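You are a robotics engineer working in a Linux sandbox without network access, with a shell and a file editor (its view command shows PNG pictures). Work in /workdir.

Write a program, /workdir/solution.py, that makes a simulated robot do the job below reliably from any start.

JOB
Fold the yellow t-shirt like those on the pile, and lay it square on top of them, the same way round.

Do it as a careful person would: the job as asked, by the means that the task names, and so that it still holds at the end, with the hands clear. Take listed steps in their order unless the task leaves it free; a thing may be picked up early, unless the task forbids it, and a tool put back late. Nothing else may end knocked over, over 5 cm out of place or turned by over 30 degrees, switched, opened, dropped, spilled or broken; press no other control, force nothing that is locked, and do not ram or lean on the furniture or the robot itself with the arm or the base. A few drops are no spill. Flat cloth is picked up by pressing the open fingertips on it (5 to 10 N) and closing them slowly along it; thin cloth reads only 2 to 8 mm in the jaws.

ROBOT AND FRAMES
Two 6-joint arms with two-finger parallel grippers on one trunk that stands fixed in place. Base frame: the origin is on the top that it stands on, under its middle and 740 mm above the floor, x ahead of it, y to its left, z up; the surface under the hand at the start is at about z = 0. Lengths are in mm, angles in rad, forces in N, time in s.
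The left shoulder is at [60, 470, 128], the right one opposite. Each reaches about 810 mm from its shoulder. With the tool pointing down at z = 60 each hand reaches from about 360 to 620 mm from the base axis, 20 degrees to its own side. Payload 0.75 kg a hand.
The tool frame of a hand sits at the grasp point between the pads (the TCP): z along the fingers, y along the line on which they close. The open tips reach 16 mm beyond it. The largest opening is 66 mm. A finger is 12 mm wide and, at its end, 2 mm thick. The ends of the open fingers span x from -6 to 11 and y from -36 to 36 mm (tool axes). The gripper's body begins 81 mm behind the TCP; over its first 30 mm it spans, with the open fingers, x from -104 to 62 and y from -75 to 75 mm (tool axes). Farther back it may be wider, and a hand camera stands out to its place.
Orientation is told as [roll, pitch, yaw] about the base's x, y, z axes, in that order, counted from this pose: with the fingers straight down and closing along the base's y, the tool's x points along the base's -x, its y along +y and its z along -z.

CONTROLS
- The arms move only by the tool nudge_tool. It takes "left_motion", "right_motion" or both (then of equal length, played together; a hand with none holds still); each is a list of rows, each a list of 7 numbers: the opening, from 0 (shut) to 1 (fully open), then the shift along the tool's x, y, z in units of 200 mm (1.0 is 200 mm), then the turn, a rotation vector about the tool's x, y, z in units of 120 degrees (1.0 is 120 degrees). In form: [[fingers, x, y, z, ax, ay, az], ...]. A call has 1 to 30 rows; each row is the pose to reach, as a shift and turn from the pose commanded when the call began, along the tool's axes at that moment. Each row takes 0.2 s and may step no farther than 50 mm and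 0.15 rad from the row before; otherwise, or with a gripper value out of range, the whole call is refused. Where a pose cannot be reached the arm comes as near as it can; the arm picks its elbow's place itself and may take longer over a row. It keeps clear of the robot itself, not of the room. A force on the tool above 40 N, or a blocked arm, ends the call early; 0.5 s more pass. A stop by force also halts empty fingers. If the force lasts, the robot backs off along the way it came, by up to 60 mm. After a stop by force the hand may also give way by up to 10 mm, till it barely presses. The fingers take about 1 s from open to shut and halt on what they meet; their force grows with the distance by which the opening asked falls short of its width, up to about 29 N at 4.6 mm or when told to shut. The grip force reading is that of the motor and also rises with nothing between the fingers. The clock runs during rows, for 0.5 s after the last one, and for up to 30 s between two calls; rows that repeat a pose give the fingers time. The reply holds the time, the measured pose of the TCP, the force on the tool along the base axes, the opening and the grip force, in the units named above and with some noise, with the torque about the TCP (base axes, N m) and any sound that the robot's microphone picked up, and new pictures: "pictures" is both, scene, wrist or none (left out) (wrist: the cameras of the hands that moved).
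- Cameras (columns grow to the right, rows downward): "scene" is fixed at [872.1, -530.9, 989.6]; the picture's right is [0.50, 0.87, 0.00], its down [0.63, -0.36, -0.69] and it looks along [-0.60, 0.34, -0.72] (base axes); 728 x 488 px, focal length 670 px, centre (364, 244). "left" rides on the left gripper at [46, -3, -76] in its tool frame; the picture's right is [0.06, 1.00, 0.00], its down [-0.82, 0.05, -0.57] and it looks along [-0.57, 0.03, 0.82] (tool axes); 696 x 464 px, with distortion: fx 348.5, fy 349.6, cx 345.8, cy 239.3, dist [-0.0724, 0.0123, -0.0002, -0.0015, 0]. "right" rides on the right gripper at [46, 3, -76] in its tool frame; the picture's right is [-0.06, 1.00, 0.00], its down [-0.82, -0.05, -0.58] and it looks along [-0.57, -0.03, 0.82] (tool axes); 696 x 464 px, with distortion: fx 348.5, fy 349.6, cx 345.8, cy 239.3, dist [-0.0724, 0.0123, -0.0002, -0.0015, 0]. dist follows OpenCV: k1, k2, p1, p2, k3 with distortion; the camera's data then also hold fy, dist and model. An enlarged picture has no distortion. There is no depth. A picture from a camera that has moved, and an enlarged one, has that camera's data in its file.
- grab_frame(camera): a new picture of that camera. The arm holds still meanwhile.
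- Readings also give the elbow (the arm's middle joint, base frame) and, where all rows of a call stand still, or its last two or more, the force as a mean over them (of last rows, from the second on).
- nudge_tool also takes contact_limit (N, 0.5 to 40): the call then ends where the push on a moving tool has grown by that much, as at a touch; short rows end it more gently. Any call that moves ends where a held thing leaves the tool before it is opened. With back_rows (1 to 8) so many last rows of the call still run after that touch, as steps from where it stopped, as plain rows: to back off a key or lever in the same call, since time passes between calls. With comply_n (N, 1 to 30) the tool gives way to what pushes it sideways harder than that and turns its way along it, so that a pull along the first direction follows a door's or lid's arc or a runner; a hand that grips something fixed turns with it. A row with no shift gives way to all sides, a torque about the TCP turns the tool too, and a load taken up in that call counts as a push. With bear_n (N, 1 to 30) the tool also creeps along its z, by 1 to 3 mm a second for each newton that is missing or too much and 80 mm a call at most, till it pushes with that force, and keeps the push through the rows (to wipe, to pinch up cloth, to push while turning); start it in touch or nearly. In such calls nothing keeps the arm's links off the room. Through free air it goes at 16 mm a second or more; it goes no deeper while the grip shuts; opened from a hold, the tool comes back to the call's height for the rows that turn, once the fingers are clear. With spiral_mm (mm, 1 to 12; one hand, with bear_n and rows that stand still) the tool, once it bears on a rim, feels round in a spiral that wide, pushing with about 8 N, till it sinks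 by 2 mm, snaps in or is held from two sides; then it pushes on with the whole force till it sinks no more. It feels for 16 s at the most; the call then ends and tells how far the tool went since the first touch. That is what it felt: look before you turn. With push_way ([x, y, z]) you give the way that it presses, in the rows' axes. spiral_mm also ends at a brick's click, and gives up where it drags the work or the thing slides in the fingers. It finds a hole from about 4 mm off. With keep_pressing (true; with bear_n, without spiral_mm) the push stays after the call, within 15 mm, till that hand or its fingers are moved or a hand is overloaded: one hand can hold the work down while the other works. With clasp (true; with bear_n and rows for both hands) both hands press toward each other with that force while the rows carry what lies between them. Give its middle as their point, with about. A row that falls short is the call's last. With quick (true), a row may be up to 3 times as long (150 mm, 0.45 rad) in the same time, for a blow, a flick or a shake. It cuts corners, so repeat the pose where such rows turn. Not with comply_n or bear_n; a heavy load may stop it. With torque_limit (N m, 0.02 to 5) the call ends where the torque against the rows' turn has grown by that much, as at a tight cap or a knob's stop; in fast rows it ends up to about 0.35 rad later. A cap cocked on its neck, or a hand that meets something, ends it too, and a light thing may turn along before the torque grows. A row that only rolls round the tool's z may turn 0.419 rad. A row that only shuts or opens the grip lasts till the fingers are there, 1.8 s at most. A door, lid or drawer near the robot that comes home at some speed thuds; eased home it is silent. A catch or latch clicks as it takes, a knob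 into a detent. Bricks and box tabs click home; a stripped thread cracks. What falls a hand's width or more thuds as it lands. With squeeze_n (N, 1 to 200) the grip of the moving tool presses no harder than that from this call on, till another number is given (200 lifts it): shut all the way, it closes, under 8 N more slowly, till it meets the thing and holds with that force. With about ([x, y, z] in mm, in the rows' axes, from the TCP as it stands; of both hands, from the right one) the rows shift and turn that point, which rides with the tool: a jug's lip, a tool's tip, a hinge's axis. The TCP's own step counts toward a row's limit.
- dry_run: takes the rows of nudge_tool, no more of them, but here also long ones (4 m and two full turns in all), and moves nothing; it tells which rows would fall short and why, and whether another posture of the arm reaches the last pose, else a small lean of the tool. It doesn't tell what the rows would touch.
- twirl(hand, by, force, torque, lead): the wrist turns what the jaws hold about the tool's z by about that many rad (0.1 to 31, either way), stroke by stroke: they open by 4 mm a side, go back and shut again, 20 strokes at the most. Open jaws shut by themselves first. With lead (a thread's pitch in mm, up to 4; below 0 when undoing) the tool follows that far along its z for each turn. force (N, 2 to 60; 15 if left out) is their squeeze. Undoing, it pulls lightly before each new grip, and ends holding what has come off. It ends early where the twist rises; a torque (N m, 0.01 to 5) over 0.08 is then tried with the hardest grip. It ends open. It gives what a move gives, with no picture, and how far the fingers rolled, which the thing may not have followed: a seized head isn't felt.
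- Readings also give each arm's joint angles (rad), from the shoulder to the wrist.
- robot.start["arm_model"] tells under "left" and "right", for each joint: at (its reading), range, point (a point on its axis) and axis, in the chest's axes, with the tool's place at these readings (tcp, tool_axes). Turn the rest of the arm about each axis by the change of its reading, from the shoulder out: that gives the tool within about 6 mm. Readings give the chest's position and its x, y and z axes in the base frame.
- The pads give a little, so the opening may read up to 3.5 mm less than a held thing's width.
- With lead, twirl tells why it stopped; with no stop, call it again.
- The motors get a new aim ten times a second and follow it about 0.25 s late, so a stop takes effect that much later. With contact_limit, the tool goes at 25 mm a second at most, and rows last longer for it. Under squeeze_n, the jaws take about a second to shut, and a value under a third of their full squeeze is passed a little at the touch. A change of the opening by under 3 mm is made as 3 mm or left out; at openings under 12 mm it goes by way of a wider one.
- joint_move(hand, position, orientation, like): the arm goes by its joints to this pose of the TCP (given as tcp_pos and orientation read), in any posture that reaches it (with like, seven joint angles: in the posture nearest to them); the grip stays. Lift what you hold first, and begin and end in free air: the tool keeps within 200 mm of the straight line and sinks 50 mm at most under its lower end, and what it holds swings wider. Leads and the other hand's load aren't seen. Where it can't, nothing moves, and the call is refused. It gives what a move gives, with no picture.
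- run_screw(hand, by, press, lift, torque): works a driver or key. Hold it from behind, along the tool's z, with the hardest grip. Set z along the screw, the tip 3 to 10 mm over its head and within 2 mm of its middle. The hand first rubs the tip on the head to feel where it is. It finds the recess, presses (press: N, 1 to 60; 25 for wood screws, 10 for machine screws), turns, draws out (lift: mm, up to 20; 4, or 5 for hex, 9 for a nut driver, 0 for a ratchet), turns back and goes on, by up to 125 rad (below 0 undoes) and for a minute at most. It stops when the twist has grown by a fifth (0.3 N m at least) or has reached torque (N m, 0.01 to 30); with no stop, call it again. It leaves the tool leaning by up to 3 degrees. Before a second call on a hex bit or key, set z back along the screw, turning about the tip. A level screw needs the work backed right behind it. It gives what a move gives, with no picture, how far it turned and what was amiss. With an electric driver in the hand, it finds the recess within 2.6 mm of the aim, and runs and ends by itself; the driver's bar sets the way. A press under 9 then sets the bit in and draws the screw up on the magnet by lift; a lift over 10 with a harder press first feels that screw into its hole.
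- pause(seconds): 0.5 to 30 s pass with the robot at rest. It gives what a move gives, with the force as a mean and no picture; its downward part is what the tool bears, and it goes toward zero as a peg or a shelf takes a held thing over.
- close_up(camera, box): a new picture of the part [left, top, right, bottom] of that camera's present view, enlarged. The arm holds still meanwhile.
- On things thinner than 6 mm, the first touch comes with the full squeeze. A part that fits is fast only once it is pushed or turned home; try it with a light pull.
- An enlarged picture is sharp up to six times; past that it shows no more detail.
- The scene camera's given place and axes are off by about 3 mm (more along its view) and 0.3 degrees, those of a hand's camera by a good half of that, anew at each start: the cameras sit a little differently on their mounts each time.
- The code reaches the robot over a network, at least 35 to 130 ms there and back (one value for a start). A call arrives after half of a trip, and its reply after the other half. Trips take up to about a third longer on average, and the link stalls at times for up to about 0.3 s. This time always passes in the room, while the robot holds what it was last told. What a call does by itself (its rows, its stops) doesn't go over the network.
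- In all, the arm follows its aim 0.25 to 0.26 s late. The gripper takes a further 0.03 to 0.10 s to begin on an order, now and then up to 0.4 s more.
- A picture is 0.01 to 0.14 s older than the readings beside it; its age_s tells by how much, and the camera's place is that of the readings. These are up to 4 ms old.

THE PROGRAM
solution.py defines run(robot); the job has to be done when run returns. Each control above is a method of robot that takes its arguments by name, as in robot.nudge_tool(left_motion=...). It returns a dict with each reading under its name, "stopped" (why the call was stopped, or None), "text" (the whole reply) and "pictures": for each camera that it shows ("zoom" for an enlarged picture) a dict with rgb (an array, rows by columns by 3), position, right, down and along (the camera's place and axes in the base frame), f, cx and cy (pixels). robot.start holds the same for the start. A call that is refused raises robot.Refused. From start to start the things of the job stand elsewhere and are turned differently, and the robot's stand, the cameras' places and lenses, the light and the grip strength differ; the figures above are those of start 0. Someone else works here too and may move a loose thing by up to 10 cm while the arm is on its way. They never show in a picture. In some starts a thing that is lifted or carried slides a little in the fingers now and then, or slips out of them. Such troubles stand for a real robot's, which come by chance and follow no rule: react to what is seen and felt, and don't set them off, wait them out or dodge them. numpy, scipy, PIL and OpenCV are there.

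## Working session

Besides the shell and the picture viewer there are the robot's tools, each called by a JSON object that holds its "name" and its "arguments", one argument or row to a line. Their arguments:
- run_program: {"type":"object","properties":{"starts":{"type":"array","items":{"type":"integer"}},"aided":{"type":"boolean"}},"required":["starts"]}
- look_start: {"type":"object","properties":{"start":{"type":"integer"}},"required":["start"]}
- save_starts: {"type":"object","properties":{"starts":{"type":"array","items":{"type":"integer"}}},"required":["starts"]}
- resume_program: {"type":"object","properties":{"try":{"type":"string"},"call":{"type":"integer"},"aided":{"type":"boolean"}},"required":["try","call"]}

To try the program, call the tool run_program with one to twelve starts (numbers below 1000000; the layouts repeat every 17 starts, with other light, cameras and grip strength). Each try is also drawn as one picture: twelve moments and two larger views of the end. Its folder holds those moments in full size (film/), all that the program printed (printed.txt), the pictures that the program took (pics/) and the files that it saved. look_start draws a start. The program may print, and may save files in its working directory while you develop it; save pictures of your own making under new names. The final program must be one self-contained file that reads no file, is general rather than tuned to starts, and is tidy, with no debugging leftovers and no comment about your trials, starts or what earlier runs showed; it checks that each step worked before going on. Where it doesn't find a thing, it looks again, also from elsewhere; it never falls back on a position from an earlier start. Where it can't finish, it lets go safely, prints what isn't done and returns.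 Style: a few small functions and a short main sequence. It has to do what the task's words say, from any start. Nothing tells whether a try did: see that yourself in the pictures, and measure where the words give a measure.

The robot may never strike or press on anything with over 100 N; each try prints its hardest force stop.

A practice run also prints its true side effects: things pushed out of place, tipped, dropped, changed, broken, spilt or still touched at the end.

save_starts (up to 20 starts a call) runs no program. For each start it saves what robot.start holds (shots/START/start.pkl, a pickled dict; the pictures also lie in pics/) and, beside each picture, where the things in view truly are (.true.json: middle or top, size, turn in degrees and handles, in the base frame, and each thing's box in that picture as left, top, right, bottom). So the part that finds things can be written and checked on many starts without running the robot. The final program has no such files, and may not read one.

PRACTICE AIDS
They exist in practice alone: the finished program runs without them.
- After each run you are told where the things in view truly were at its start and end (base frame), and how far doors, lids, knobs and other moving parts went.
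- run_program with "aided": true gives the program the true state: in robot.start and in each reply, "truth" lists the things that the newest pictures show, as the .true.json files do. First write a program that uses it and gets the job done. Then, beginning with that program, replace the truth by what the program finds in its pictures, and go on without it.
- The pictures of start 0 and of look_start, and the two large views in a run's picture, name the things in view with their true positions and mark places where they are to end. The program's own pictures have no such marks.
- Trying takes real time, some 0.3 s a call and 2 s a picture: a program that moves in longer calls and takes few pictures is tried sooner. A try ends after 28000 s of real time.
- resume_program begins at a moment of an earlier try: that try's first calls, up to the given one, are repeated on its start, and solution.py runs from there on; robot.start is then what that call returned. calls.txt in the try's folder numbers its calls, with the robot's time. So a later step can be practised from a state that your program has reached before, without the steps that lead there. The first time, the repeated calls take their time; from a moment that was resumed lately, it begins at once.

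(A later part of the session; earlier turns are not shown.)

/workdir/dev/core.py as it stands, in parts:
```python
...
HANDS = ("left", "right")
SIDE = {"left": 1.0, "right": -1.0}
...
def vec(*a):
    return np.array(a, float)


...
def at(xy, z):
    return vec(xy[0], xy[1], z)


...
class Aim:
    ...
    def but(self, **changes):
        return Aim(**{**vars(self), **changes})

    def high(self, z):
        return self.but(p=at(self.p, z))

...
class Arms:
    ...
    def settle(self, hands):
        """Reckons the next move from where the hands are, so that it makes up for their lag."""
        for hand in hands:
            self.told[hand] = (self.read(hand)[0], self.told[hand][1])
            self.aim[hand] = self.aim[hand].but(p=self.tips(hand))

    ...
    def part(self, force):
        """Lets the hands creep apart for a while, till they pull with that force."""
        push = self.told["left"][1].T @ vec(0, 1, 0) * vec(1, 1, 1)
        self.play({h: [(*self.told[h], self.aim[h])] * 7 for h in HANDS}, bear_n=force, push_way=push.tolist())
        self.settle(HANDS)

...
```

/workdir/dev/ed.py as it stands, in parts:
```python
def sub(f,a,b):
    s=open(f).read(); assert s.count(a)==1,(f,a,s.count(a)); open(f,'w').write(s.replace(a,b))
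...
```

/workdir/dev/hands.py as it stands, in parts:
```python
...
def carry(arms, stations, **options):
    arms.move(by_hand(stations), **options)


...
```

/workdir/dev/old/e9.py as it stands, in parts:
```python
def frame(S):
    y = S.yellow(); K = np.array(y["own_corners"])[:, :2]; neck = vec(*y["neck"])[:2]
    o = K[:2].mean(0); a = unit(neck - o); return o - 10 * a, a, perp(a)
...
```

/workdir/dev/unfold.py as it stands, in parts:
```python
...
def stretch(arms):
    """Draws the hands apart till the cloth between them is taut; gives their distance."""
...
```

```bash
cd /workdir/dev; cat vision.py shapes.py
```

```text
# ---------------------------------------------------------------- cameras

CELL = 2.0
GRID = np.stack(np.meshgrid(np.arange(40, 800, CELL), np.arange(-700, 660, CELL), indexing="ij"), -1)
YELLOW, RED, GREEN, TABLE, DARK = 1, 2, 3, 4, 5


def disc(radius):
    return cv2.getStructuringElement(cv2.MORPH_ELLIPSE, (2 * int(radius) + 1,) * 2)


def colours(rgb):
    """A colour class for each pixel (0: none of them)."""
    hue, sat, val = cv2.split(cv2.cvtColor(cv2.GaussianBlur(rgb, (0, 0), 0.7), cv2.COLOR_RGB2HSV))
    kind = np.zeros(hue.shape, np.uint8)
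    kind[(hue > 90) & (hue < 125) & (sat > 35)] = TABLE
    kind[(hue > 48) & (hue < 86) & (sat > 55)] = GREEN
    kind[(hue > 13) & (hue < 35) & (sat > 85)] = YELLOW
    kind[((hue < 12) | (hue > 170)) & (sat > 110) & (val > 90)] = RED
    kind[val < 50] = DARK
    return kind


class View:
    """A picture with its camera."""

    def __init__(self, picture):
        self.rgb = np.ascontiguousarray(picture["rgb"], np.uint8)
        self.place = np.array(picture["position"], float)
        self.axes = np.array([picture["right"], picture["down"], picture["along"]], float).T
        self.lens = np.array([[picture["f"], 0, picture["cx"]], [0, picture.get("fy", picture["f"]), picture["cy"]], [0, 0, 1]])
        self.dist = np.array(picture.get("dist", np.zeros(5)), float)
        self.kind = colours(self.rgb)

    def rays(self, pixels):
        flat = cv2.undistortPoints(np.asarray(pixels, float).reshape(-1, 1, 2), self.lens, self.dist)[:, 0]
        return np.c_[flat, np.ones(len(flat))] @ self.axes.T

    def ground(self, pixels, z=0.0):
        return land(self.place, self.rays(pixels), z)

    def pixels(self, points):
        d = (points - self.place) @ self.axes
        depth = np.maximum(d[..., 2], 1)
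        x, y = d[..., 0] / depth, d[..., 1] / depth
        k1, k2, p1, p2, k3 = self.dist
        r2 = x * x + y * y
        s = 1 + r2 * (k1 + r2 * (k2 + r2 * k3))
        u = self.lens[0, 0] * (x * s + 2 * p1 * x * y + p2 * (r2 + 2 * x * x)) + self.lens[0, 2]
        v = self.lens[1, 1] * (y * s + 2 * p2 * x * y + p1 * (r2 + 2 * y * y)) + self.lens[1, 2]
        return np.where(r2 < 2.5, u, -9).astype(np.float32), v.astype(np.float32)

    def plan(self, image, z, how=cv2.INTER_NEAREST, grid=GRID):
        """The image as seen from straight above, all of it taken to lie at height z."""
        return cv2.remap(image, *self.pixels(np.dstack([grid, np.full(grid.shape[:2], z)])), how)

    def seam_pixels(self):
        top = cv2.erode(cv2.morphologyEx((self.kind == TABLE).astype(np.uint8), cv2.MORPH_CLOSE, disc(2)), disc(5))
        grey = cv2.GaussianBlur(self.rgb[..., 2].astype(np.float32), (0, 0), 0.7)
        dip = cv2.morphologyEx(grey, cv2.MORPH_BLACKHAT, disc(3)) / (cv2.blur(grey, (15, 15)) + 1)
        rows, columns = np.nonzero((dip > 0.09) & (top > 0))
        return np.c_[columns, rows][::1 + len(rows) // 1500].astype(float)


def land(place, rays, z=0.0):
    return place[:2] + rays[:, :2] * ((z - place[2]) / np.minimum(rays[:, 2], -1e-3))[:, None]


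def find_seams(view):
    """Offset and spacing of the joints between the table's boards, which run along y; None if none show."""
    pixels = view.seam_pixels()
    if len(pixels) < 60:
        return None
    x = view.ground(pixels)[:, 0]
    x = x[(x > 0) & (x < 700)]
    found = []
    for pitch in np.arange(100, 300, 0.5):
        count = np.bincount((x % pitch / pitch * 100).astype(int), minlength=100)
        count = ndimage.gaussian_filter1d(count * 1.0, 300 / pitch, mode="wrap") / pitch
        found.append((count.max(), (count.argmax() + 0.5) * pitch / 100, pitch))
    return vec(*max(found)[1:])


def seam_rays(view):
    pixels = view.seam_pixels()
    if not len(pixels):
        return np.zeros((0, 3))
    rays = view.rays(pixels)
    rays /= np.linalg.norm(rays, axis=1)[:, None]
    return rays[rays[:, 2] < -0.45]


def seam_misfit(view, rays, fix, seams):
    turned = rays @ rot(fix[:3]).T
    return wrap(land(view.place + fix[3:], turned)[:, 0] - seams[0], seams[1]) * turned[:, 2] ** 2


def level(views, seams, loose=False):
    """Corrects hand cameras' poses till the seams lie where they belong; with loose, refines the seams too."""
    seen = [(v, r) for v, r in ((v, seam_rays(v)) for v in views) if len(r) > 60]
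    if seams is None or not seen:
        return seams
    spread = vec(0.06, 0.06, 0.06, 4, 4, 4)
    slack = vec(6, 2.5) if loose else vec(1e-3, 1e-3)

    def lines(x):
        pitch = seams[1] + slack[1] * x[-1]
        return vec(seams[0] + slack[0] * x[-2] - round((400 - seams[0]) / seams[1]) * (pitch - seams[1]), pitch)

    def cost(x, scale):
        fits = [np.tanh(seam_misfit(v, r, fix * spread, lines(x)) / scale) * np.sqrt(600 / len(r))
                for (v, r), fix in zip(seen, x[:-2].reshape(-1, 6))]
        return np.concatenate(fits + [x])

    steps = np.arange(-2.1, 2.2, 0.3) + 0.01
    x = np.concatenate([min((vec(0, b, c, 0, 0, 0) for b in steps for c in steps),
                            key=lambda f: np.sum(np.tanh(seam_misfit(v, r, f * spread, seams) / 10) ** 2) * 100 / len(r) + f @ f)
                        for v, r in seen] + [np.zeros(2)])
    for scale in (10, 4, 1.5):
        x = optimize.least_squares(cost, x, args=(scale,), max_nfev=15).x
    for (view, rays), fix in zip(seen, x[:-2].reshape(-1, 6) * spread):
        if np.mean(np.abs(seam_misfit(view, rays, fix, lines(x))) < 2) > 0.6:
            view.axes, view.place = rot(fix[:3]) @ view.axes, view.place + fix[3:]
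    return lines(x)


# ---------------------------------------------------------------- shapes on the table

def cover(mask, points):
    """The mask's values at these points of the table."""
    cells = (np.asarray(points) - GRID[0, 0]) / CELL
    return ndimage.map_coordinates(mask.astype(np.float32), np.moveaxis(cells, -1, 0), order=1)


def patch(x0, x1, y0, y1, step=6.0):
    return np.stack(np.meshgrid(np.arange(x0, x1, step), np.arange(y0, y1, step)), -1).reshape(-1, 2)


def painted(views, kinds, z):
    """Where most views that see the place, the nearer counting more, show one of these colours at height z."""
    votes = np.zeros(GRID.shape[:2])
    for view in views:
        weight = (np.sum((GRID - view.place[:2]) ** 2, -1) + view.place[2] ** 2) ** -3.0
        clear = cv2.erode(cv2.morphologyEx((~np.isin(view.kind, (0, DARK))).astype(np.uint8), cv2.MORPH_CLOSE, disc(2)), disc(2))
        vote = np.where(np.isin(view.kind, kinds), 1, -1 * (view.kind != 0)) * clear
        votes += weight * view.plan(vote.astype(np.float32), z, cv2.INTER_LINEAR)
    return (votes > 0) & (GRID[..., 0] < 735)


def blob(mask, least=6000):
    """The large patch of a mask that lies most in front of the robot, holes filled; None if there is none."""
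    mask = cv2.morphologyEx(cv2.morphologyEx(mask.astype(np.uint8), cv2.MORPH_CLOSE, disc(1)), cv2.MORPH_OPEN, disc(1))
    labels, count = ndimage.label(mask)
    parts = [part for part in (labels == i + 1 for i in range(count)) if area(part) > least]
    if not parts:
        return None
    return ndimage.binary_fill_holes(min(parts, key=lambda part: norm(GRID[part].mean(0) - vec(330, -100))))


def area(mask):
    return np.count_nonzero(mask) * CELL ** 2


def outline(mask):
    """The mask's rim as evenly spaced points, 2 mm apart."""
    rim = max(cv2.findContours(mask.astype(np.uint8), cv2.RETR_EXTERNAL, cv2.CHAIN_APPROX_NONE)[0], key=len)[:, 0]
    points = ndimage.gaussian_filter1d(GRID[rim[:, 1], rim[:, 0]], 1.5, axis=0, mode="wrap")
    run = np.r_[0, np.cumsum(np.linalg.norm(np.diff(points, axis=0), axis=1))]
    return np.stack([np.interp(np.arange(0, run[-1], 2.0), run, c) for c in points.T], -1)


def corners(mask):
    """Each corner of the mask: its place, the way inward, and its sharpness (0 straight, 0.7 square, 1 a spike)."""
    rim = outline(mask)
    inward = (unit(np.roll(rim, 17, 0) - rim) + unit(np.roll(rim, -17, 0) - rim)) / 2
    sharp = np.linalg.norm(inward, axis=1) * (cover(mask, rim + 9 * unit(inward)) > 0.5)
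    peaks = np.flatnonzero((sharp == ndimage.maximum_filter1d(sharp, 21, mode="wrap")) & (sharp > 0.12))
    return [(rim[i], unit(inward[i]), sharp[i]) for i in peaks]


class Box:
    """The rectangle that a roughly square-lying mask fills: frame at its middle, length (x) and width (y)."""

    def __init__(self, mask):
        points = GRID[mask]

        def bounds(turn):
            return np.percentile(Frame((0, 0), turn).local(points), (1.5, 98.5), axis=0)

        turn = min(np.radians(np.arange(-35, 35.1, 1)), key=lambda t: np.prod(np.diff(bounds(t), axis=0)))
        self.size = np.diff(bounds(turn), axis=0)[0] / 0.97
        self.frame = Frame(Frame((0, 0), turn).world(bounds(turn).mean(0)), turn)
        self.fill = area(mask) / np.prod(self.size)
        self.jut = np.max(np.abs(self.frame.local(points)) - self.size / 2)


# A flat t-shirt with its collar toward the robot, from the middle of its hem; one half of the outline.
BODY = [(0, 165), (-242, 165), (-380, 134), (-431, 62), (-417, 0)]
SLEEVE = [(-242, 165), (-240, 204), (-330, 246), (-380, 134)]


def pattern(half):
    """Points round an outline that is given by its half, and how deep inside it each lies; the hem's end is left out."""
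    rim = np.float32(half + [(x, -y) for x, y in half[::-1]])
    points = patch(-470, -40, -282, 283)
    return points, np.array([cv2.pointPolygonTest(rim, (float(x), float(y)), True) for x, y in points])


class Spread:
    """How well a mask matches a shirt lying flat with its collar toward the robot."""

    def __init__(self, mask):
        (points, depth), sleeved = pattern(BODY), pattern(BODY[:1] + SLEEVE + BODY[3:])[1]
        inside, around = points[depth > 0], points[(sleeved < 0) & (sleeved > -30)]
        soft = ndimage.gaussian_filter(mask * 1.0, 3)

        def misfit(f):
            frame = Frame(f[:2], f[2] / 200)
            return cover(soft, frame.world(around)).sum() - cover(soft, frame.world(inside)).sum()

        start = np.r_[GRID[mask].mean(0) + vec(215, 0), 0]
        best = optimize.minimize(misfit, start, method="Nelder-Mead",
                                 options=dict(initial_simplex=start + np.r_[np.zeros((1, 3)), 20 * np.eye(3)], xatol=0.5)).x
        self.frame = Frame(best[:2], best[2] / 200)
        covered = cover(mask, self.frame.world(points)) > 0.5
        self.bare = np.mean(~covered[depth > 10])
        self.stray = np.mean(covered[sleeved < -20])
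        self.bare_collar = np.max(depth * ~covered * (points[:, 0] < -370) * (np.abs(points[:, 1]) < 100))
        self.short = 6 * np.mean([np.sum(cover(mask, self.frame.world(patch(-90, 0, y, y + 1))) < 0.5) for y in (-90, -30, 30, 90)])


def hem_likeness(mask, p, q):
    """0 to 1: how much the mask to the left of the line from p to q looks like the square end of the shirt's body."""
    width = norm(q - p)
    frame = Frame(p, angle(q - p))

    def share(*box):
        return cover(mask, frame.world(patch(*box, step=8.0))).mean()

    flanks = sum(weight * share(x, x + 30, y, y + 105) for x in (-50, width + 20) for y, weight in ((0, 0.3), (105, 0.07)))
    flaws = 3 * (1 - share(15, width - 15, 15, 120)) + 0.5 * share(0, width, -45, -15) + flanks
    return np.clip(1.1 - 3.1 * flaws, 0, 1) * np.exp(-((width - 285) / 54) ** 4)


def drift(view, mask, p):
    """How far from where the mask has it the cloth round p lies in a close view, and how well the two then agree."""
    near = p + np.stack(np.meshgrid(*[np.arange(-44, 45, CELL)] * 2, indexing="ij"), -1)
    kind = view.plan(view.kind, 5.0, grid=near)
    seen = np.isin(kind, (YELLOW, RED)) * 1.0 - (kind == TABLE)
    shifts = patch(-20, 21, -20, 21, step=2.0)
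    fits = np.array([np.sum(seen * (2 * cover(mask, near - shift) - 1)) for shift in shifts]) / (np.abs(seen).sum() + 1)
    best = np.argmax(fits - 2e-4 * np.sum(shifts ** 2, axis=1))
    return shifts[best], fits[best]
```

```bash
cd /workdir/dev; cat hands.py unfold.py fold.py
```

```text
# ---------------------------------------------------------------- looking

class Eyes:
    """Looks at the table with the hand cameras."""

    def __init__(self, arms):
        self.arms = arms
        pictures = arms.robot.start["pictures"]
        self.seams = level([View(pictures[hand]) for hand in HANDS], find_seams(View(pictures["scene"])), loose=True)
        self.pile_edge = -240.0

    def views(self, aims):
        arms = self.arms
        arms.travel({h: [arms.aim[h].high(max(arms.aim[h].p[2], 120)), aim] for h, aim in aims.items()}, rest=1, pictures="wrist")
        views = [View(arms.reply["pictures"][hand]) for hand in aims]
        level(views, self.seams)
        return views

    def shirt(self, z=4.0):
        """The shirt's mask; also notes whether its print shows and where the pile begins."""
        for x, y, spread in ((185, 0, 200), (260, 120, 230), (260, -150, 230)):
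            views = self.views({h: Aim(vec(x, y + spread * SIDE[h], 395), -0.25 * SIDE[h], (-0.15, 0), 1.0) for h in HANDS})
            mask, pile = blob(painted(views, (YELLOW, RED), z)), blob(painted(views, (GREEN,), PILE_TOP - 14))
            if pile is not None:
                self.pile_edge = np.percentile(GRID[pile][:, 1], 99) + 10
            if mask is not None:
                self.print_shows = area(painted(views, (RED,), z) & mask) > 1200
                return mask
        raise Hitch("the yellow shirt is not to be seen")

    def from_above(self, place, kinds, z):
        """The box round what the right hand sees of these colours, looking straight down on them."""
        for spot in (place, place + vec(0, -130), place + vec(0, 130), None):
            if spot is None:
                raise Hitch("the pile is not to be seen")
            mask = blob(painted(self.views({"right": Aim(at(spot, 290), 0.0, (-0.45, 0), 1.0)}), kinds, z))
            if mask is not None:
                break
        box = Box(mask)
        if norm(box.frame.origin - spot) > 30:
            return self.from_above(box.frame.origin, kinds, z)
        return box


# ---------------------------------------------------------------- handling cloth

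PILE_TOP = 42.0


def pinch_aim(hand, p, yaw, lean, opening):
    """A hand set on p with both fingertips level, turned and leaning as little more than asked as reach needs; None if out of reach."""
    if norm(p - shoulder(hand)[:2]) > 760:
        return None
    options = [(abs(d) + 0.7 * abs(tip - lean), yaw + d, tip) for d in np.arange(-16, 17) / 10 for tip in np.r_[lean, np.arange(-8, 9) / 10] if tip >= lean or not lean]
    for _, turned, tip in sorted(options):
        turned = heading(hand, p) + wrap(turned - heading(hand, p))
        q = joints(hand, at(p, 8), tool_axes(turned, tip * way(turned)))
        if q is not None and abs(q[0]) < 1.3 and q[1] < 1.2 and q[2] > 0.53 and abs(q[5]) < 2.8:
            return Aim(at(p, 0), turned, tip * way(turned), opening)
    return None


def press(arms, aims, z):
    """Presses the fingertips on what lies under them, with about 7 N."""
    arms.settle(aims)
    for depth in (9, 14, 19):
        arms.move({h: [aim.high(z - depth)] for h, aim in aims.items()}, step=25, rest=1, learn=0)
        aims = {h: aim for h, aim in aims.items() if arms.pressure(h) < 7.5}
        if not aims:
            break


def pinch(arms, aims, mask, z=0.0):
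    """Takes the cloth with each hand; one that comes away empty tries again, nearer to the cloth's middle."""
    if None in aims.values():
        raise Hitch("the cloth is out of reach")
    arms.travel({h: [aim.high(z + 105), aim.high(z + 34)] for h, aim in aims.items()}, rest=1, pictures="wrist")
    for hand, aim in aims.items():
        shift, fit = drift(View(arms.reply["pictures"][hand]), mask, aim.p[:2])
        print(f"~drift {hand} {shift} {fit:.2f}")
        if fit > 0.8:
            aims[hand] = aim.but(p=aim.p + at(shift, 0))
    for _ in range(3):
        press(arms, aims, z)
        arms.grip(aims, 0.0)
        aims = {h: aim.but(p=aim.p + at(10 * unit(GRID[mask].mean(0) - aim.p[:2]), 0), grip=aim.grip + 0.1) for h, aim in aims.items() if not arms.holds(h)}
        if not aims:
            return
        print("miss", *aims)
        arms.grip(aims, 0.6)
        arms.move({h: [arms.aim[h].high(z + 60), aim.high(z + 34)] for h, aim in aims.items()}, rest=1)
    raise Hitch("a pinch missed the cloth")


def check_hold(arms):
    if not all(arms.holds(hand) for hand in HANDS):
        raise Hitch("the cloth slipped from a hand")


def set_down(arms, paths, step):
    """Carries the cloth along the paths, and makes up for what the hands lag at the end."""
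    arms.move({h: path[:-1] + [path[-1].high(path[-1].p[2] + 14)] for h, path in paths.items()}, step=step)
    arms.settle(paths)
    arms.move({h: path[-1:] for h, path in paths.items()}, learn=0)
    print("~down", {h: (arms.tips(h) - paths[h][-1].p).round().tolist() for h in paths})
    check_hold(arms)


def release(arms, onward, wipe):
    """Opens both hands and draws them off that way, which lays over what they had pinched up."""
    arms.grip(HANDS, 0.3)
    arms.move({h: [arms.aim[h].but(p=arms.aim[h].p + at(onward * far, up), grip=grip)
                   for far, up, grip in ((wipe, 2, 0.3), (wipe + 14, 26, 0.7), (wipe + 16, 70, 0.8))] for h in HANDS}, step=15)


def arch(start, end, height):
    """Aims along an arch, as an edge goes when it is folded over."""
    path = []
    for t in np.arange(1, 9) / 8:
        aim = start.toward(end, (1 - np.cos(np.pi * t)) / 4 + t / 2)
        path.append(aim.high(aim.p[2] + height * abs(np.sin(np.pi * t)) ** 0.8))
    return path


def inward_lean(width):
    """How far two hands have to lean to get that close together."""
    return float(np.clip((250 - width) / 200, 0, 0.65))


def abreast(middle, turn, width, z, lean=0.0):
    """Both hands on a line, which lies along y at turn 0, closing across it."""
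    left = way(turn + np.pi / 2)
    return {h: Aim(at(middle + SIDE[h] * left * width / 2, z), turn - SIDE[h] * np.pi / 2, -SIDE[h] * left * max(lean, inward_lean(width))) for h in HANDS}


def by_hand(stations):
    return {hand: [station[hand] for station in stations] for hand in HANDS}


def carry(arms, stations, **options):
    arms.move(by_hand(stations), **options)


def span(arms):
    """Middle, turn and length of the line between the hands."""
    left, right = (arms.tips(hand)[:2] for hand in HANDS)
    return (left + right) / 2, wrap(angle(left - right) - np.pi / 2), norm(left - right)


def let_go(arms):
    """Sets down whatever hangs from the hands, and opens them."""
    try:
        if any(arms.holds(h) and arms.tips(h)[2] > 90 for h in HANDS):
            width = np.clip(span(arms)[2], 200, 330)
            carry(arms, [abreast(vec(x, 50), 0, width, z) for x, z in ((300, max(arms.tips("left")[2], 330)), (480, 50))], step=35)
    except Hitch as hitch:
        print("While setting the shirt down:", hitch)
    try:
        arms.grip(HANDS, 0.9)
        arms.move({h: [arms.aim[h].high(max(arms.aim[h].p[2], 120))] for h in HANDS}, step=25)
    except Hitch as hitch:
        print("While opening the hands:", hitch)


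# ---------------------------------------------------------------- spreading the shirt out

def pair_aims(left, right):
    """Aims for pinching two points together; None where the hands can't."""
    turn = wrap(angle(left - right) - np.pi / 2)
    lean = inward_lean(norm(left - right))
    aims = {h: pinch_aim(h, p, turn - SIDE[h] * np.pi / 2, lean, 0.5) for h, p in zip(HANDS, (left, right))}
    if abs(turn) > 1.9 or None in aims.values() or clearance({h: [(*aim.pose(h), aim)] for h, aim in aims.items()}) < 45:
        return None
    return aims


def off_line(p, ends):
    a, b = ends
    return norm(p - a - np.clip((p - a) @ (b - a) / norm(b - a) ** 2, 0, 1) * (b - a))


def holds_on_offer(mask, eyes, last, chance):
    """Pairs of corners, the best first: the hem's if they show, else sharp ones that hung free in the last hold.

    With each comes whether it is the hem, and whether the shirt, held so, would come down face up."""
    found = [c for c in corners(mask) if c[0][1] > eyes.pile_edge + 10 or not 190 < c[0][0] < 510]
    opened, inset = area(mask) > 110000, 15 if area(mask) > 50000 else 26
    options = []
    for left, right in ((a, b) for a in found for b in found if norm(a[0] - b[0]) > 160):
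        free = [min(off_line(c[0], last), 300) if last else 100 for c in (left, right)]
        keeps, flips = hem_likeness(mask, right[0], left[0]), hem_likeness(mask, left[0], right[0])
        hem = max(keeps, flips)
        face_up = hem > 0.5 and (opened or eyes.print_shows) and eyes.print_shows == (keeps > flips)
        hem *= max(free) > 90 or (opened and face_up)
        merit = (160 * (min(left[2], 0.7) + min(right[2], 0.7)) + 0.4 * min(norm(left[0] - right[0]), 320) + 30 * unit(left[0] - right[0])[1]
                 + 0.5 * sum(free) + 700 * hem * (hem > 0.25) - 70 * face_up + chance())
        ends = [c[0] + inset * c[1] for c in (left, right)]
        if hem > 0.5:
            inward = way(angle(left[0] - right[0]) + np.sign(keeps - flips) * np.pi / 2)
            ends = [end - 3 * inward for end in ends]
        options.append((merit, ends, hem, face_up))
    return [option[1:] for option in sorted(options, key=lambda option: -option[0])]


def fetch(arms, mask, corner):
    """Slides a corner that only one hand reaches toward the middle."""
    hand = HANDS[bool(corner[1] < 0)]
    aim = pinch_aim(hand, corner, 0.0, 0, 0.5)
    pinch(arms, {hand: aim}, mask)
    goal = aim.but(p=vec(max(corner[0] - 40, 200), 175 * SIDE[hand], 16), grip=0.0)
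    arms.move({hand: [arms.aim[hand].high(16), goal]}, step=20)
    arms.grip([hand], 0.7)


def take_hold(arms, eyes, mask, last, chance):
    """Pinches the best pair of corners in reach; tells whether it has done so, and whether the hands need swapping."""
    offers = holds_on_offer(mask, eyes, last, chance)
    for rank, (ends, hem, face_up) in enumerate(offers):
        if rank == 2 and offers[0][1] > 0.5:
            corner = min(offers[0][0], key=lambda end: end[0])
            if abs(corner[1]) > 200:
                print("fetch", corner.round())
                fetch(arms, mask, corner)
                return False, False
        aims = pair_aims(*ends)
        if aims:
            print(f"Taking {ends[0].round()} and {ends[1].round()}, hem likeness {hem:.2f}{'U' * int(face_up)}")
            pinch(arms, aims, mask)
            return True, face_up
    raise Hitch("no two corners of the shirt are in reach")


def lift(arms, middle, turn):
    """Raises the pinched shirt till it hangs."""
    start, turned, width = span(arms)
    stations = [abreast(start + t * (middle - start), turned + t * (turn - turned), width, 80 + 400 * t) for t in (0.25, 0.5, 0.75, 1)]
    carry(arms, [{h: arms.aim[h].high(70) for h in HANDS}] + stations)


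def stretch(arms):
    """Draws the hands apart till the cloth between them is taut; gives their distance."""
    width = span(arms)[2]
    for _ in range(12):
        check_hold(arms)
        arms.part(3.5)
        before, width = width, span(arms)[2]
        if width - before < 14 or width > 480:
            break
    print(f"Taut at {width:.0f} mm")
    return width - 7


def hang_and_lay(arms, pile_edge):
    """Lifts the pinched shirt, pulls it taut and draws it down flat, away from the robot; gives the held points."""
    lift(arms, vec(380, 20), 0)
    width = stretch(arms)
    y = max(15, pile_edge + 245) if width < 330 else max(0, pile_edge + width / 2 + 20)
    carry(arms, [abreast(vec(115, y), 0, width, 470)], step=35, rest=2)
    set_down(arms, by_hand([abreast(vec(x, y), 0, width, z, lean) for x, z, lean in ((175, 385, 0), (470, 90, 0.3), (560, 13, 0.35))]), 35)
    held = [arms.tips(hand)[:2] for hand in HANDS]
    release(arms, vec(1, 0), 26)
    return held


def swap_hands(arms, eyes):
    """Sets the held hem down along x and takes each corner with the other hand, which turns the shirt over."""
    width = span(arms)[2]
    lift(arms, vec(350, 180), -np.pi / 2)
    set_down(arms, by_hand([abreast(vec(350, y), -np.pi / 2, width, z) for y, z in ((20, 150), (-60, 14))]), 35)
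    ends = [arms.tips(hand)[:2] for hand in HANDS[::-1]]
    release(arms, vec(0, -1), 22)
    mask = eyes.shirt()
    found = [p + 14 * inward for p, inward, sharp in corners(mask) if sharp > 0.4]
    aims = pair_aims(*[min(found + [end], key=lambda p: norm(p - end) or 40) for end in ends])
    if not aims:
        raise Hitch("the hem is out of reach")
    pinch(arms, aims, mask)


def spread_out(arms, eyes):
    """Works the shirt flat, face down, its collar toward the robot; gives its mask and frame."""
    last, misses, dice = None, 0, np.random.default_rng(int(arms.reply["time_s"] * 10))
    for _ in range(ROUNDS):
        try:
            mask = eyes.shirt()
            spread = Spread(mask)
            print(f"bare {spread.bare:.3f} collar {spread.bare_collar:.0f} stray {spread.stray:.2f} short {spread.short:.0f} print {eyes.print_shows}")
            if spread.bare < 0.012 and spread.stray < 0.01 and spread.bare_collar < 20 and spread.short < 22 and not eyes.print_shows:
                return mask, spread.frame
            taken, face_up = take_hold(arms, eyes, mask, last, lambda: dice.normal(0, 1 + 25 * misses))
            if face_up:
                swap_hands(arms, eyes)
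            if taken:
                last, misses = hang_and_lay(arms, eyes.pile_edge), 0
        except Hitch as hitch:
            print("Trying again:", hitch)
            misses += 1
            let_go(arms)
    raise Hitch("the shirt would not lie flat")


# ---------------------------------------------------------------- folding

def edge(points, axis, low, high):
    """The farthest that the points reach along an axis, of those between low and high on the other."""
    band = points[(points[:, 1 - axis] > low) & (points[:, 1 - axis] < high), axis]
    if len(band) < 20:
        raise Hitch("an edge of the shirt is not where it should be")
    return np.percentile(band, 99)


def fold_sleeves(arms, mask, frame):
    """Pulls the shoulders smooth by the sleeves, and lays the sleeves in over the back."""
    aims = {}
    for hand in HANDS:
        flip = vec(1, SIDE[hand])
        points = frame.local(GRID[mask]) * flip
        points = points[points[:, 0] < -235]
        x = points[points[:, 1] > points[:, 1].max() - 14, 0].mean()
        aims[hand] = pinch_aim(hand, frame.world(vec(x, edge(points, 1, x - 5, x + 5) - 6) * flip), frame.turn, 0, 0.5)
    pinch(arms, aims, mask)
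    carry(arms, [{h: arms.aim[h].high(22) for h in HANDS}])
    stretch(arms)
    paths = {}
    for hand in HANDS:
        x, y = frame.local(arms.tips(hand)[:2]) * vec(1, SIDE[hand])
        print("~sleeve", hand, round(x), round(y))
        to = min(2 * 178 - y + 14, y - 6) if P["sleeves"] == "in" else y - 6
        paths[hand] = arch(arms.aim[hand], Aim(at(frame.world((x, to * SIDE[hand])), 16), frame.turn), 0.35 * (y - to))
    set_down(arms, paths, 20)
    arms.grip(HANDS, 0.75)


def fold_side(arms, mask, frame, own, half):
    """Turns the side that lies toward the hand own over the line half mm from the shirt's middle."""
    other, flip = HANDS[own == "left"], vec(1, SIDE[own])
    points = frame.local(GRID[mask]) * flip
    side = edge(points, 1, -60, -25)
    aims = {own: pinch_aim(own, frame.world(vec(edge(points, 0, side - 40, side - 10) - 20, side - 5) * flip), frame.turn, 0, 0.45)}
    for y in np.arange(edge(points, 1, -400, -280) - 14, 130, -5):
        spot = vec(9 - edge(points * vec(-1, 1), 0, y - 4, y + 4), y)
        aims[other] = pinch_aim(other, frame.world(spot * flip), frame.turn + SIDE[own] * 0.9, 0, 0.5)
        if aims[other]:
            break
    pinch(arms, dict(aims), mask)
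    paths = {}
    for hand, slack in ((own, 2), (other, 14)):
        x, y = frame.local(arms.tips(hand)[:2]) * flip
        print("~side", hand, round(x), round(y))
        end = Aim(at(frame.world(vec(x, 2 * half - y + slack) * flip), 20), 2 * frame.turn - aims[hand].yaw)
        paths[hand] = arch(arms.aim[hand].high(8), end, 0.85 * (y - half))
    set_down(arms, paths, 25)
    release(arms, -SIDE[own] * frame.axes[1], 12)


def fold_hem(arms, mask, strip, length):
    """Lays the hem end of the strip over toward the collar, so that what is left is length long."""
    points = strip.frame.local(GRID[mask])
    collar = -edge(points * vec(-1, 1), 0, -80, 80)
    aims, paths = {}, {}
    for hand in HANDS:
        flip = vec(1, SIDE[hand])
        side = edge(points * flip, 1, strip.size[0] / 2 - 60, strip.size[0] / 2 - 25)
        spot = vec(edge(points * flip, 0, side - 32, side - 8) - 9, side - 18) * flip
        aims[hand] = pinch_aim(hand, strip.frame.world(spot), strip.frame.turn - SIDE[hand] * np.pi / 2, 0.65, 0.6)
    pinch(arms, dict(aims), mask, 3)
    for hand in HANDS:
        x, y = strip.frame.local(arms.tips(hand)[:2])
        print("~hem", hand, round(x), round(y))
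        yaw = 2 * strip.frame.turn - SIDE[hand] * np.pi - aims[hand].yaw
        end = Aim(at(strip.frame.world((2 * (collar + length) - x + 30, y)), 26), yaw, 0.65 * way(strip.frame.turn - SIDE[hand] * np.pi / 2))
        paths[hand] = arch(arms.aim[hand].high(10), end, 145)
    set_down(arms, paths, 30)
    release(arms, -strip.frame.axes[0], 10)


def fold(arms, eyes, mask, frame, size):
    """Sides in, hem up; gives the box round the folded shirt."""
    if P["sleeves"]:
        fold_sleeves(arms, mask, frame)
        mask = eyes.shirt()
        frame = Spread(mask).frame
    for hand in HANDS[::-1]:
        fold_side(arms, mask, frame, hand, size[1] / 2)
        mask = eyes.shirt(8)
    strip = Box(mask)
    show("strip", strip)
    fold_hem(arms, mask, strip, size[0])
    mask = eyes.shirt(14)
    show("parcel", Box(mask))
    return mask


# ---------------------------------------------------------------- stacking

def slide_pile(arms, pile, goal):
    """Pushes the pile sideways to the goal frame, with the right hand's open fingertips against its lowest shirt."""
    sense = np.sign(goal.origin[1] - pile.frame.origin[1])

    def beside(frame, gap, z):
        p = frame.world((0, -sense * (pile.size[1] / 2 + 8 + gap)))
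        return Aim(at(p, z), frame.turn + np.pi / 2, 0.4 * sense * frame.axes[1], 1.0)

    arms.move({"right": [beside(pile.frame, 30, 150), beside(pile.frame, 30, 30)]})
    arms.settle(["right"])
    arms.move({"right": [beside(pile.frame, 25, 10)]})
    arms.move({"right": [beside(pile.frame, 0, 8), beside(goal, 0, 8)]}, step=20)
    arms.move({"right": [beside(goal, 30, 14)]})


def lay_on_pile(arms, mask, pile):
    """Takes the folded shirt by the corners of its fold, which turns it face up, and draws it down on the pile."""
    parcel = Box(mask)
    half = parcel.size[1] / 2 - 19
    leans = {"left": 0.72, "right": 0.35}

    def both(frame, x, z, opening=0.0):
        return {h: Aim(at(frame.world((x, SIDE[h] * half)), z), frame.turn - SIDE[h] * np.pi / 2, -SIDE[h] * leans[h] * frame.axes[1], opening) for h in HANDS}

    fold_x, far = parcel.size[0] / 2, pile.size[0] / 2
    pinch(arms, both(parcel.frame, fold_x - 12, 0, 0.75), mask, 5)
    carry(arms, [both(parcel.frame, fold_x - 50, 110), both(parcel.frame, fold_x - 120, 280), both(pile.frame, far + 20, PILE_TOP + 245)], step=30, rest=3, pictures="scene")
    set_down(arms, by_hand([both(pile.frame, x, PILE_TOP + z) for x, z in ((far + 15, 205), (far - 15, 178), (80 - far, 70), (26 - far, 16))]), 20)
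    arms.grip(HANDS, 0.6)
    carry(arms, [{h: arms.aim[h].but(p=arms.aim[h].p + at(-26 * pile.frame.axes[0], 4)) for h in HANDS}], step=15)
    carry(arms, [{h: arms.aim[h].but(p=arms.aim[h].p + vec(0, 40 * SIDE[h], 70)) for h in HANDS}])


def show(name, box):
    print(name, box.frame.origin.round(), box.size.round(), round(box.frame.turn, 2), round(box.fill, 2), round(box.jut))


def stack(arms, eyes, mask):
    """Brings the pile within reach of both hands, lays the shirt on it, and puts it back."""
    home = eyes.from_above(vec(330, eyes.pile_edge - 95), (GREEN,), PILE_TOP - 14)
    show("home", home)
    parcel = Box(mask)
    y = min(-200, parcel.frame.origin[1] - parcel.size[1] / 2 - home.size[1] / 2 - 35)
    slide_pile(arms, home, Frame((home.frame.origin[0], y), home.frame.turn))
    pile = eyes.from_above(vec(home.frame.origin[0], y), (GREEN,), PILE_TOP - 14)
    show("pile", pile)
    lay_on_pile(arms, mask, pile)
    arms.move({"left": [Aim(vec(250, 250, 300), -0.5, grip=1.0)]})
    top = eyes.from_above(pile.frame.origin, (YELLOW, RED), PILE_TOP + 8)
    show("top", top)
    slide_pile(arms, pile, home.frame)
    show("end", eyes.from_above(home.frame.origin, (YELLOW, RED), PILE_TOP + 8))
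```

```bash
cd /workdir/dev; cat dbg.py variant.py f2.py f4.py mock2.py sum.sh b.sh
```

```text
import pickle, time, builtins
class Spy:
    """development only: logs every call"""
    def __init__(s, robot):
        s._r = robot; s.start = robot.start; s.Refused = robot.Refused; s.n = 0; s.log = []; s.f = open("log.txt", "w"); s.t0 = time.time(); s.y = None
        s.rec("start", {}, robot.start); globals()["print"] = s.say
    def say(s, *a):
        s.f.write("## " + " ".join(str(x) for x in a) + "\n"); s.f.flush()
    def rec(s, name, kw, r):
        s.log.append((name, kw, {k: ({c: {a: b for a, b in p.items() if a != "rgb"} for c, p in v.items()} if k == "pictures" else v) for k, v in r.items()}))
        t = f"{s.n} {name[:5]} t={r.get('time_s', 0):.1f} w={time.time() - s.t0:.0f}"
        for h in HANDS:
            if h + "_motion" in kw: t += f" | {h[0]}{len(kw[h + '_motion'])} {np.round(r[h + '_tcp_pos']).astype(int).tolist()} F{np.round(r[h + '_wrist_force']).astype(int).tolist()} g{r[h + '_finger_gap']}/{r[h + '_grasp_force']:.0f}"
        t += "".join(f" {k}={v}" for k, v in kw.items() if not k.endswith("motion") and v != "none" and k != "push_way")
        ex = [l for l in r["text"].split("\n") if not l.startswith(("time_s", "left_", "right_", "chest", "left joints", "right joints"))]
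        if ex and name != "close_up": t += " !! " + " / ".join(ex)[:260]
        for y in r.get("truth", []):
            if "yellow" in y["name"] and "own_corners" in y: t += f"\n      Y {np.array(y['own_corners'] + [y['neck']], int).tolist()} open {y['lies_open']} top {y['top_z']:.0f}"
        s.f.write(t + "\n"); s.f.flush()
    def __getattr__(s, name):
        fn = getattr(s._r, name)
        def call(**kw):
            r = fn(**kw); s.n += 1; s.rec(name, kw, r)
            if s.n % 10 == 0: s.dump()
            return r
        return call
    def dump(s): pickle.dump(s.log, open("log.pkl", "wb"))
import os
def variant():
    try:
        for k in range(99):
            try: os.mkdir(f"/workdir/dev/lock/{k}"); return k
            except FileExistsError: pass
    except Exception as e:
        print("no lock", e); return int(time.time() * 1000) % 3
ROUNDS = 7
def run(robot):
    S = Spy(robot); arms = Arms(S)
    try:
        eyes = Eyes(arms); print(eyes.seams)
        mask, frame = spread_out(arms, eyes)
        parcel = fold(arms, eyes, mask, frame, vec(218, 185))
        stack(arms, eyes, parcel)
    except Hitch as h: print("END", h)
    finally: S.dump()
BASE = {"in": 14, **dict(deep=8, open=0.35, slack=(10, 18), z=(22, 18), arch=0.7, wipe=12, rel=0.3, shift=False)}
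VAR = [dict(), dict()]
def run(robot):
    global P
    S = Spy(robot); arms = Arms(S); k = variant(); P = {**BASE, **VAR[k % len(VAR)]}; print(P)
    try:
        eyes = Eyes.__new__(Eyes); eyes.arms = arms; eyes.seams = vec(65, 175)
        mask = eyes.shirt(); frame = Spread(mask).frame; print(frame.origin, frame.turn)
        fold_side(arms, mask, frame, "right", 92)
        mask = eyes.shirt(6)
        if P["shift"]:
            shift(arms, frame, {"right": (-90, -65), "left": (-340, -65)}, vec(-10, -100))
            mask = eyes.shirt(6); frame = Frame(frame.origin + vec(-10, -100), frame.turn)
        fold_side(arms, mask, frame, "left", 92)
        mask = eyes.shirt(8)
    except Hitch as h: print("END", h)
    finally: S.dump()
"""kinematic check of the motion primitives, without pictures"""
import sys,os,pickle
for _f in ('core','vision','shapes','hands','unfold','fold','mock'): exec(open(f'/workdir/dev/{_f}.py').read())
def fresh(name):
    print('--',name); L=pickle.load(open('/workdir/runs/019_start9/log.pkl','rb')); M=Mock(L[-1][2]); return Arms(M)
def shape(frame,half):
    m=np.zeros(GRID.shape[:2],np.uint8); P=frame.world(half+[(x,-y) for x,y in half[::-1]]); cv2.fillPoly(m,[((P-GRID[0,0])/CELL)[:,::-1].astype(np.int32)],1); return m>0
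class B:
    def __init__(s,o,size): s.frame=Frame(o,0); s.size=vec(*size)
def home(A): A.travel({h:[A.aim[h].high(max(A.aim[h].p[2],120)),Aim(vec(185,200*SIDE[h],395),-.25*SIDE[h],(-.15,0),1.)] for h in HANDS})
if 'f' in sys.argv[1]:
  for o in ((600,0),(638,6),(600,60)):
    A=fresh(f'fold {o}'); F=Frame(o,0); m=shape(F,BODY[:1]+SLEEVE+BODY[3:])
    try:
        for h in HANDS: fold_side(A,m,F,h,92); home(A)
        m=shape(F,[(0,92),(-410,92),(-431,60)]); fold_hem(A,m,Box(m),225); home(A)
    except Hitch as e: print(e)
if 'p' in sys.argv[1]:
  for p in ((321,-485),(371,-485),(371,-335),(321,-285)):
    A=fresh(f'pile {p}'); P=B(p,(229,189)); Q=B((p[0],-215),(229,189))
    def above(p): A.move({'right':[A.aim['right'].high(max(120,A.aim['right'].p[2])),Aim(at(p,290),0.,(-.45,0),1.)]})
    above(p); slide_pile(A,P,Q.frame); above(Q.frame.origin); lay_on_pile(A,B((285,10),(225,185)),Q); A.move({"left": [Aim(vec(250, 250, 300), -0.5, grip=1.0)]}); above(Q.frame.origin); slide_pile(A,Q,P.frame); above(p)
if 'u' in sys.argv[1]:
  for l,r,e in (((260,-70),(260,-220),-390),((380,130),(330,0),-190),((170,150),(170,-150),-240),((200,-60),(490,-60),-240),((490,-40),(200,-60),-240),((590,150),(590,-150),-390),((300,280),(250,-220),-240),((200,200),(400,60),-240)):
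    A=fresh(f'hold {l} {r}'); a=pair_aims(vec(*l),vec(*r),.5)
    if not a: print('no aims'); continue
    pinch(A,a,vec(300,0)); hang_and_lay(A,e); home(A)
  A=fresh('swap'); pinch(A,pair_aims(vec(590,150),vec(590,-150),.5),vec(300,0))
  class E:
    def shirt(s): home(A); return shape(Frame((350,-90),-np.pi/2),BODY)
  swap_hands(A,E()); hang_and_lay(A,-240)
#!/bin/bash
for d in $(ls -d /workdir/runs/$1_start* | sort -V); do echo -n "${d##*start}: "; grep "^##" $d/log.txt | sed 's/^## //; s/Taking.*likeness /h/; s/Taut at /T/; s/ mm//; s/bare 0\.\([0-9]*\) collar \([0-9]*\) stray 0\.\([0-9]*\) short \([0-9]*\) print \(.\).*/| \1,\2,\3,\4\5/; s/Trying again: /!/; s/miss left/mL/; s/miss right/mR/; s/  */ /g' | tail -n +2 | cut -c1-${W:-70} | tr '\n' ' '; echo; done
#!/bin/bash
cd /workdir/dev; cat "$@" > ../solution.py; python3 -m py_compile ../solution.py && echo built
```

```bash
cd /workdir/dev; cat mock.py ed.py; cat > /tmp/e.py <<'EOF'
from ed import *
sub('core.py', ' @ vec(0, 1, 0) * vec(1, 1, 1)', ' @ vec(0, 1, 0)')
sub('fold.py', '''    carry(arms, [{h: arms.aim[h].high(22) for h in HANDS}])
    stretch(arms)
''', '''    carry(arms, [{h: arms.aim[h].high(22) for h in HANDS}, {h: arms.aim[h].but(p=at(arms.aim[h].p[:2] + 22 * SIDE[h] * frame.axes[1], 22)) for h in HANDS}], step=15, rest=1)
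    arms.settle(HANDS)
''')
EOF
python3 /tmp/e.py; grep -n "def sub" -A3 ed.py
```

```text
"""offline kinematic stand-in: integrates rows, warns of limits and clearances"""
def hand_points(p, axes):
    pts = [vec(x, y, z) for x in (-25, 25) for y in (-75, -35, 0, 35, 75) for z in (-81, -111)]
    pts += [vec(x, y, z) for x in (-104, 62) for y in (-25, 0, 25) for z in (-81, -120)] + [vec(0, 0, z) for z in (16, -40, -200)]
    return p + np.array(pts) @ axes.T
class Mock:
    class Refused(Exception): pass
    def __init__(s, start, truth=None):
        s.start = dict(start); s.truth = truth; s.pose = {}; s.grip = {}; s.t = 0; s.n = 0; s.q = {}
        if truth: s.start["truth"] = truth
        for h in HANDS:
            s.pose[h] = (vec(*start[h + "_tcp_pos"]), Rotation.from_euler("xyz", start[h + "_orientation"]).as_matrix() @ FINGERS_DOWN); s.grip[h] = 1.0
    def reply(s):
        r = dict(stopped=None, text="", time_s=s.t, pictures={})
        for h in HANDS:
            p, axes = s.pose[h]
            r.update({h + "_tcp_pos": list(p), h + "_orientation": list(Rotation.from_matrix(axes @ FINGERS_DOWN.T).as_euler("xyz")), h + "_finger_gap": max(3.0, s.grip[h] * 66), h + "_grasp_force": 0, h + "_wrist_force": [0, 0, 0], h + "_mean force": [0, 0, 0]})
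        if s.truth: r["truth"] = s.truth
        return r
    def nudge_tool(s, **kw):
        s.n += 1; base = dict(s.pose); warn = {}
        for i in range(max(len(kw.get(h + "_motion", [])) for h in HANDS)):
            s.t += 0.2
            for h in HANDS:
                if h + "_motion" not in kw: continue
                row = kw[h + "_motion"][i]; p0, a0 = base[h]
                p, axes = p0 + a0 @ vec(*row[1:4]) * 200, a0 @ rot(vec(*row[4:]) * np.radians(120))
                k = 3 if kw.get("quick") else 1
                if np.linalg.norm(p - s.pose[h][0]) > 50 * k or np.linalg.norm(rotvec(s.pose[h][1].T @ axes)) > 0.15 * k: warn.setdefault(h + " STEP", (i, p))
                s.pose[h] = p, axes; s.grip[h] = row[0]; q = joints(h, p + 16 * axes[:, 2], axes)
                if q is None: warn.setdefault(h + " span", (i, p)); continue
                for name, bad in (("q1", abs(q[0]) > 1.33), ("q2", not -1.8 < q[1] < 1.22), ("q5", q[4] > 2.2), ("q6", abs(q[5]) > 3.1),
                                  ("jump", h in s.q and np.abs(q - s.q[h]).max() > 0.6), ("low", hand_points(p, axes)[:-3, 2].min() < 12)):
                    if bad: warn.setdefault(f"{h} {name}", (i, p, np.round(q, 2).tolist()))
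                s.q[h] = q
            a, b = (hand_points(*s.pose[h]) for h in HANDS)
            if np.linalg.norm(a[:, None] - b, axis=2).min() < 35: warn.setdefault("near", (i, s.pose["left"][0], s.pose["right"][0]))
        s.t += 0.6
        for k, v in warn.items(): print("call", s.n, k, *[np.round(x) if isinstance(x, np.ndarray) else x for x in v])
        return s.reply()
def sub(f,a,b):
    s=open(f).read(); assert s.count(a)==1,(f,a,s.count(a)); open(f,'w').write(s.replace(a,b))
def between(f,a,b,new):
    s=open(f).read(); i=s.index(a); j=s.index(b,i) if b else len(s); open(f,'w').write(s[:i]+new+s[j:])
1:def sub(f,a,b):
2-    s=open(f).read(); assert s.count(a)==1,(f,a,s.count(a)); open(f,'w').write(s.replace(a,b))
3-def between(f,a,b,new):
4-    s=open(f).read(); i=s.index(a); j=s.index(b,i) if b else len(s); open(f,'w').write(s[:i]+new+s[j:])Traceback (most recent call last):
  File "/tmp/e.py", line 1, in <module>
    from ed import *
ModuleNotFoundError: No module named 'ed'
```

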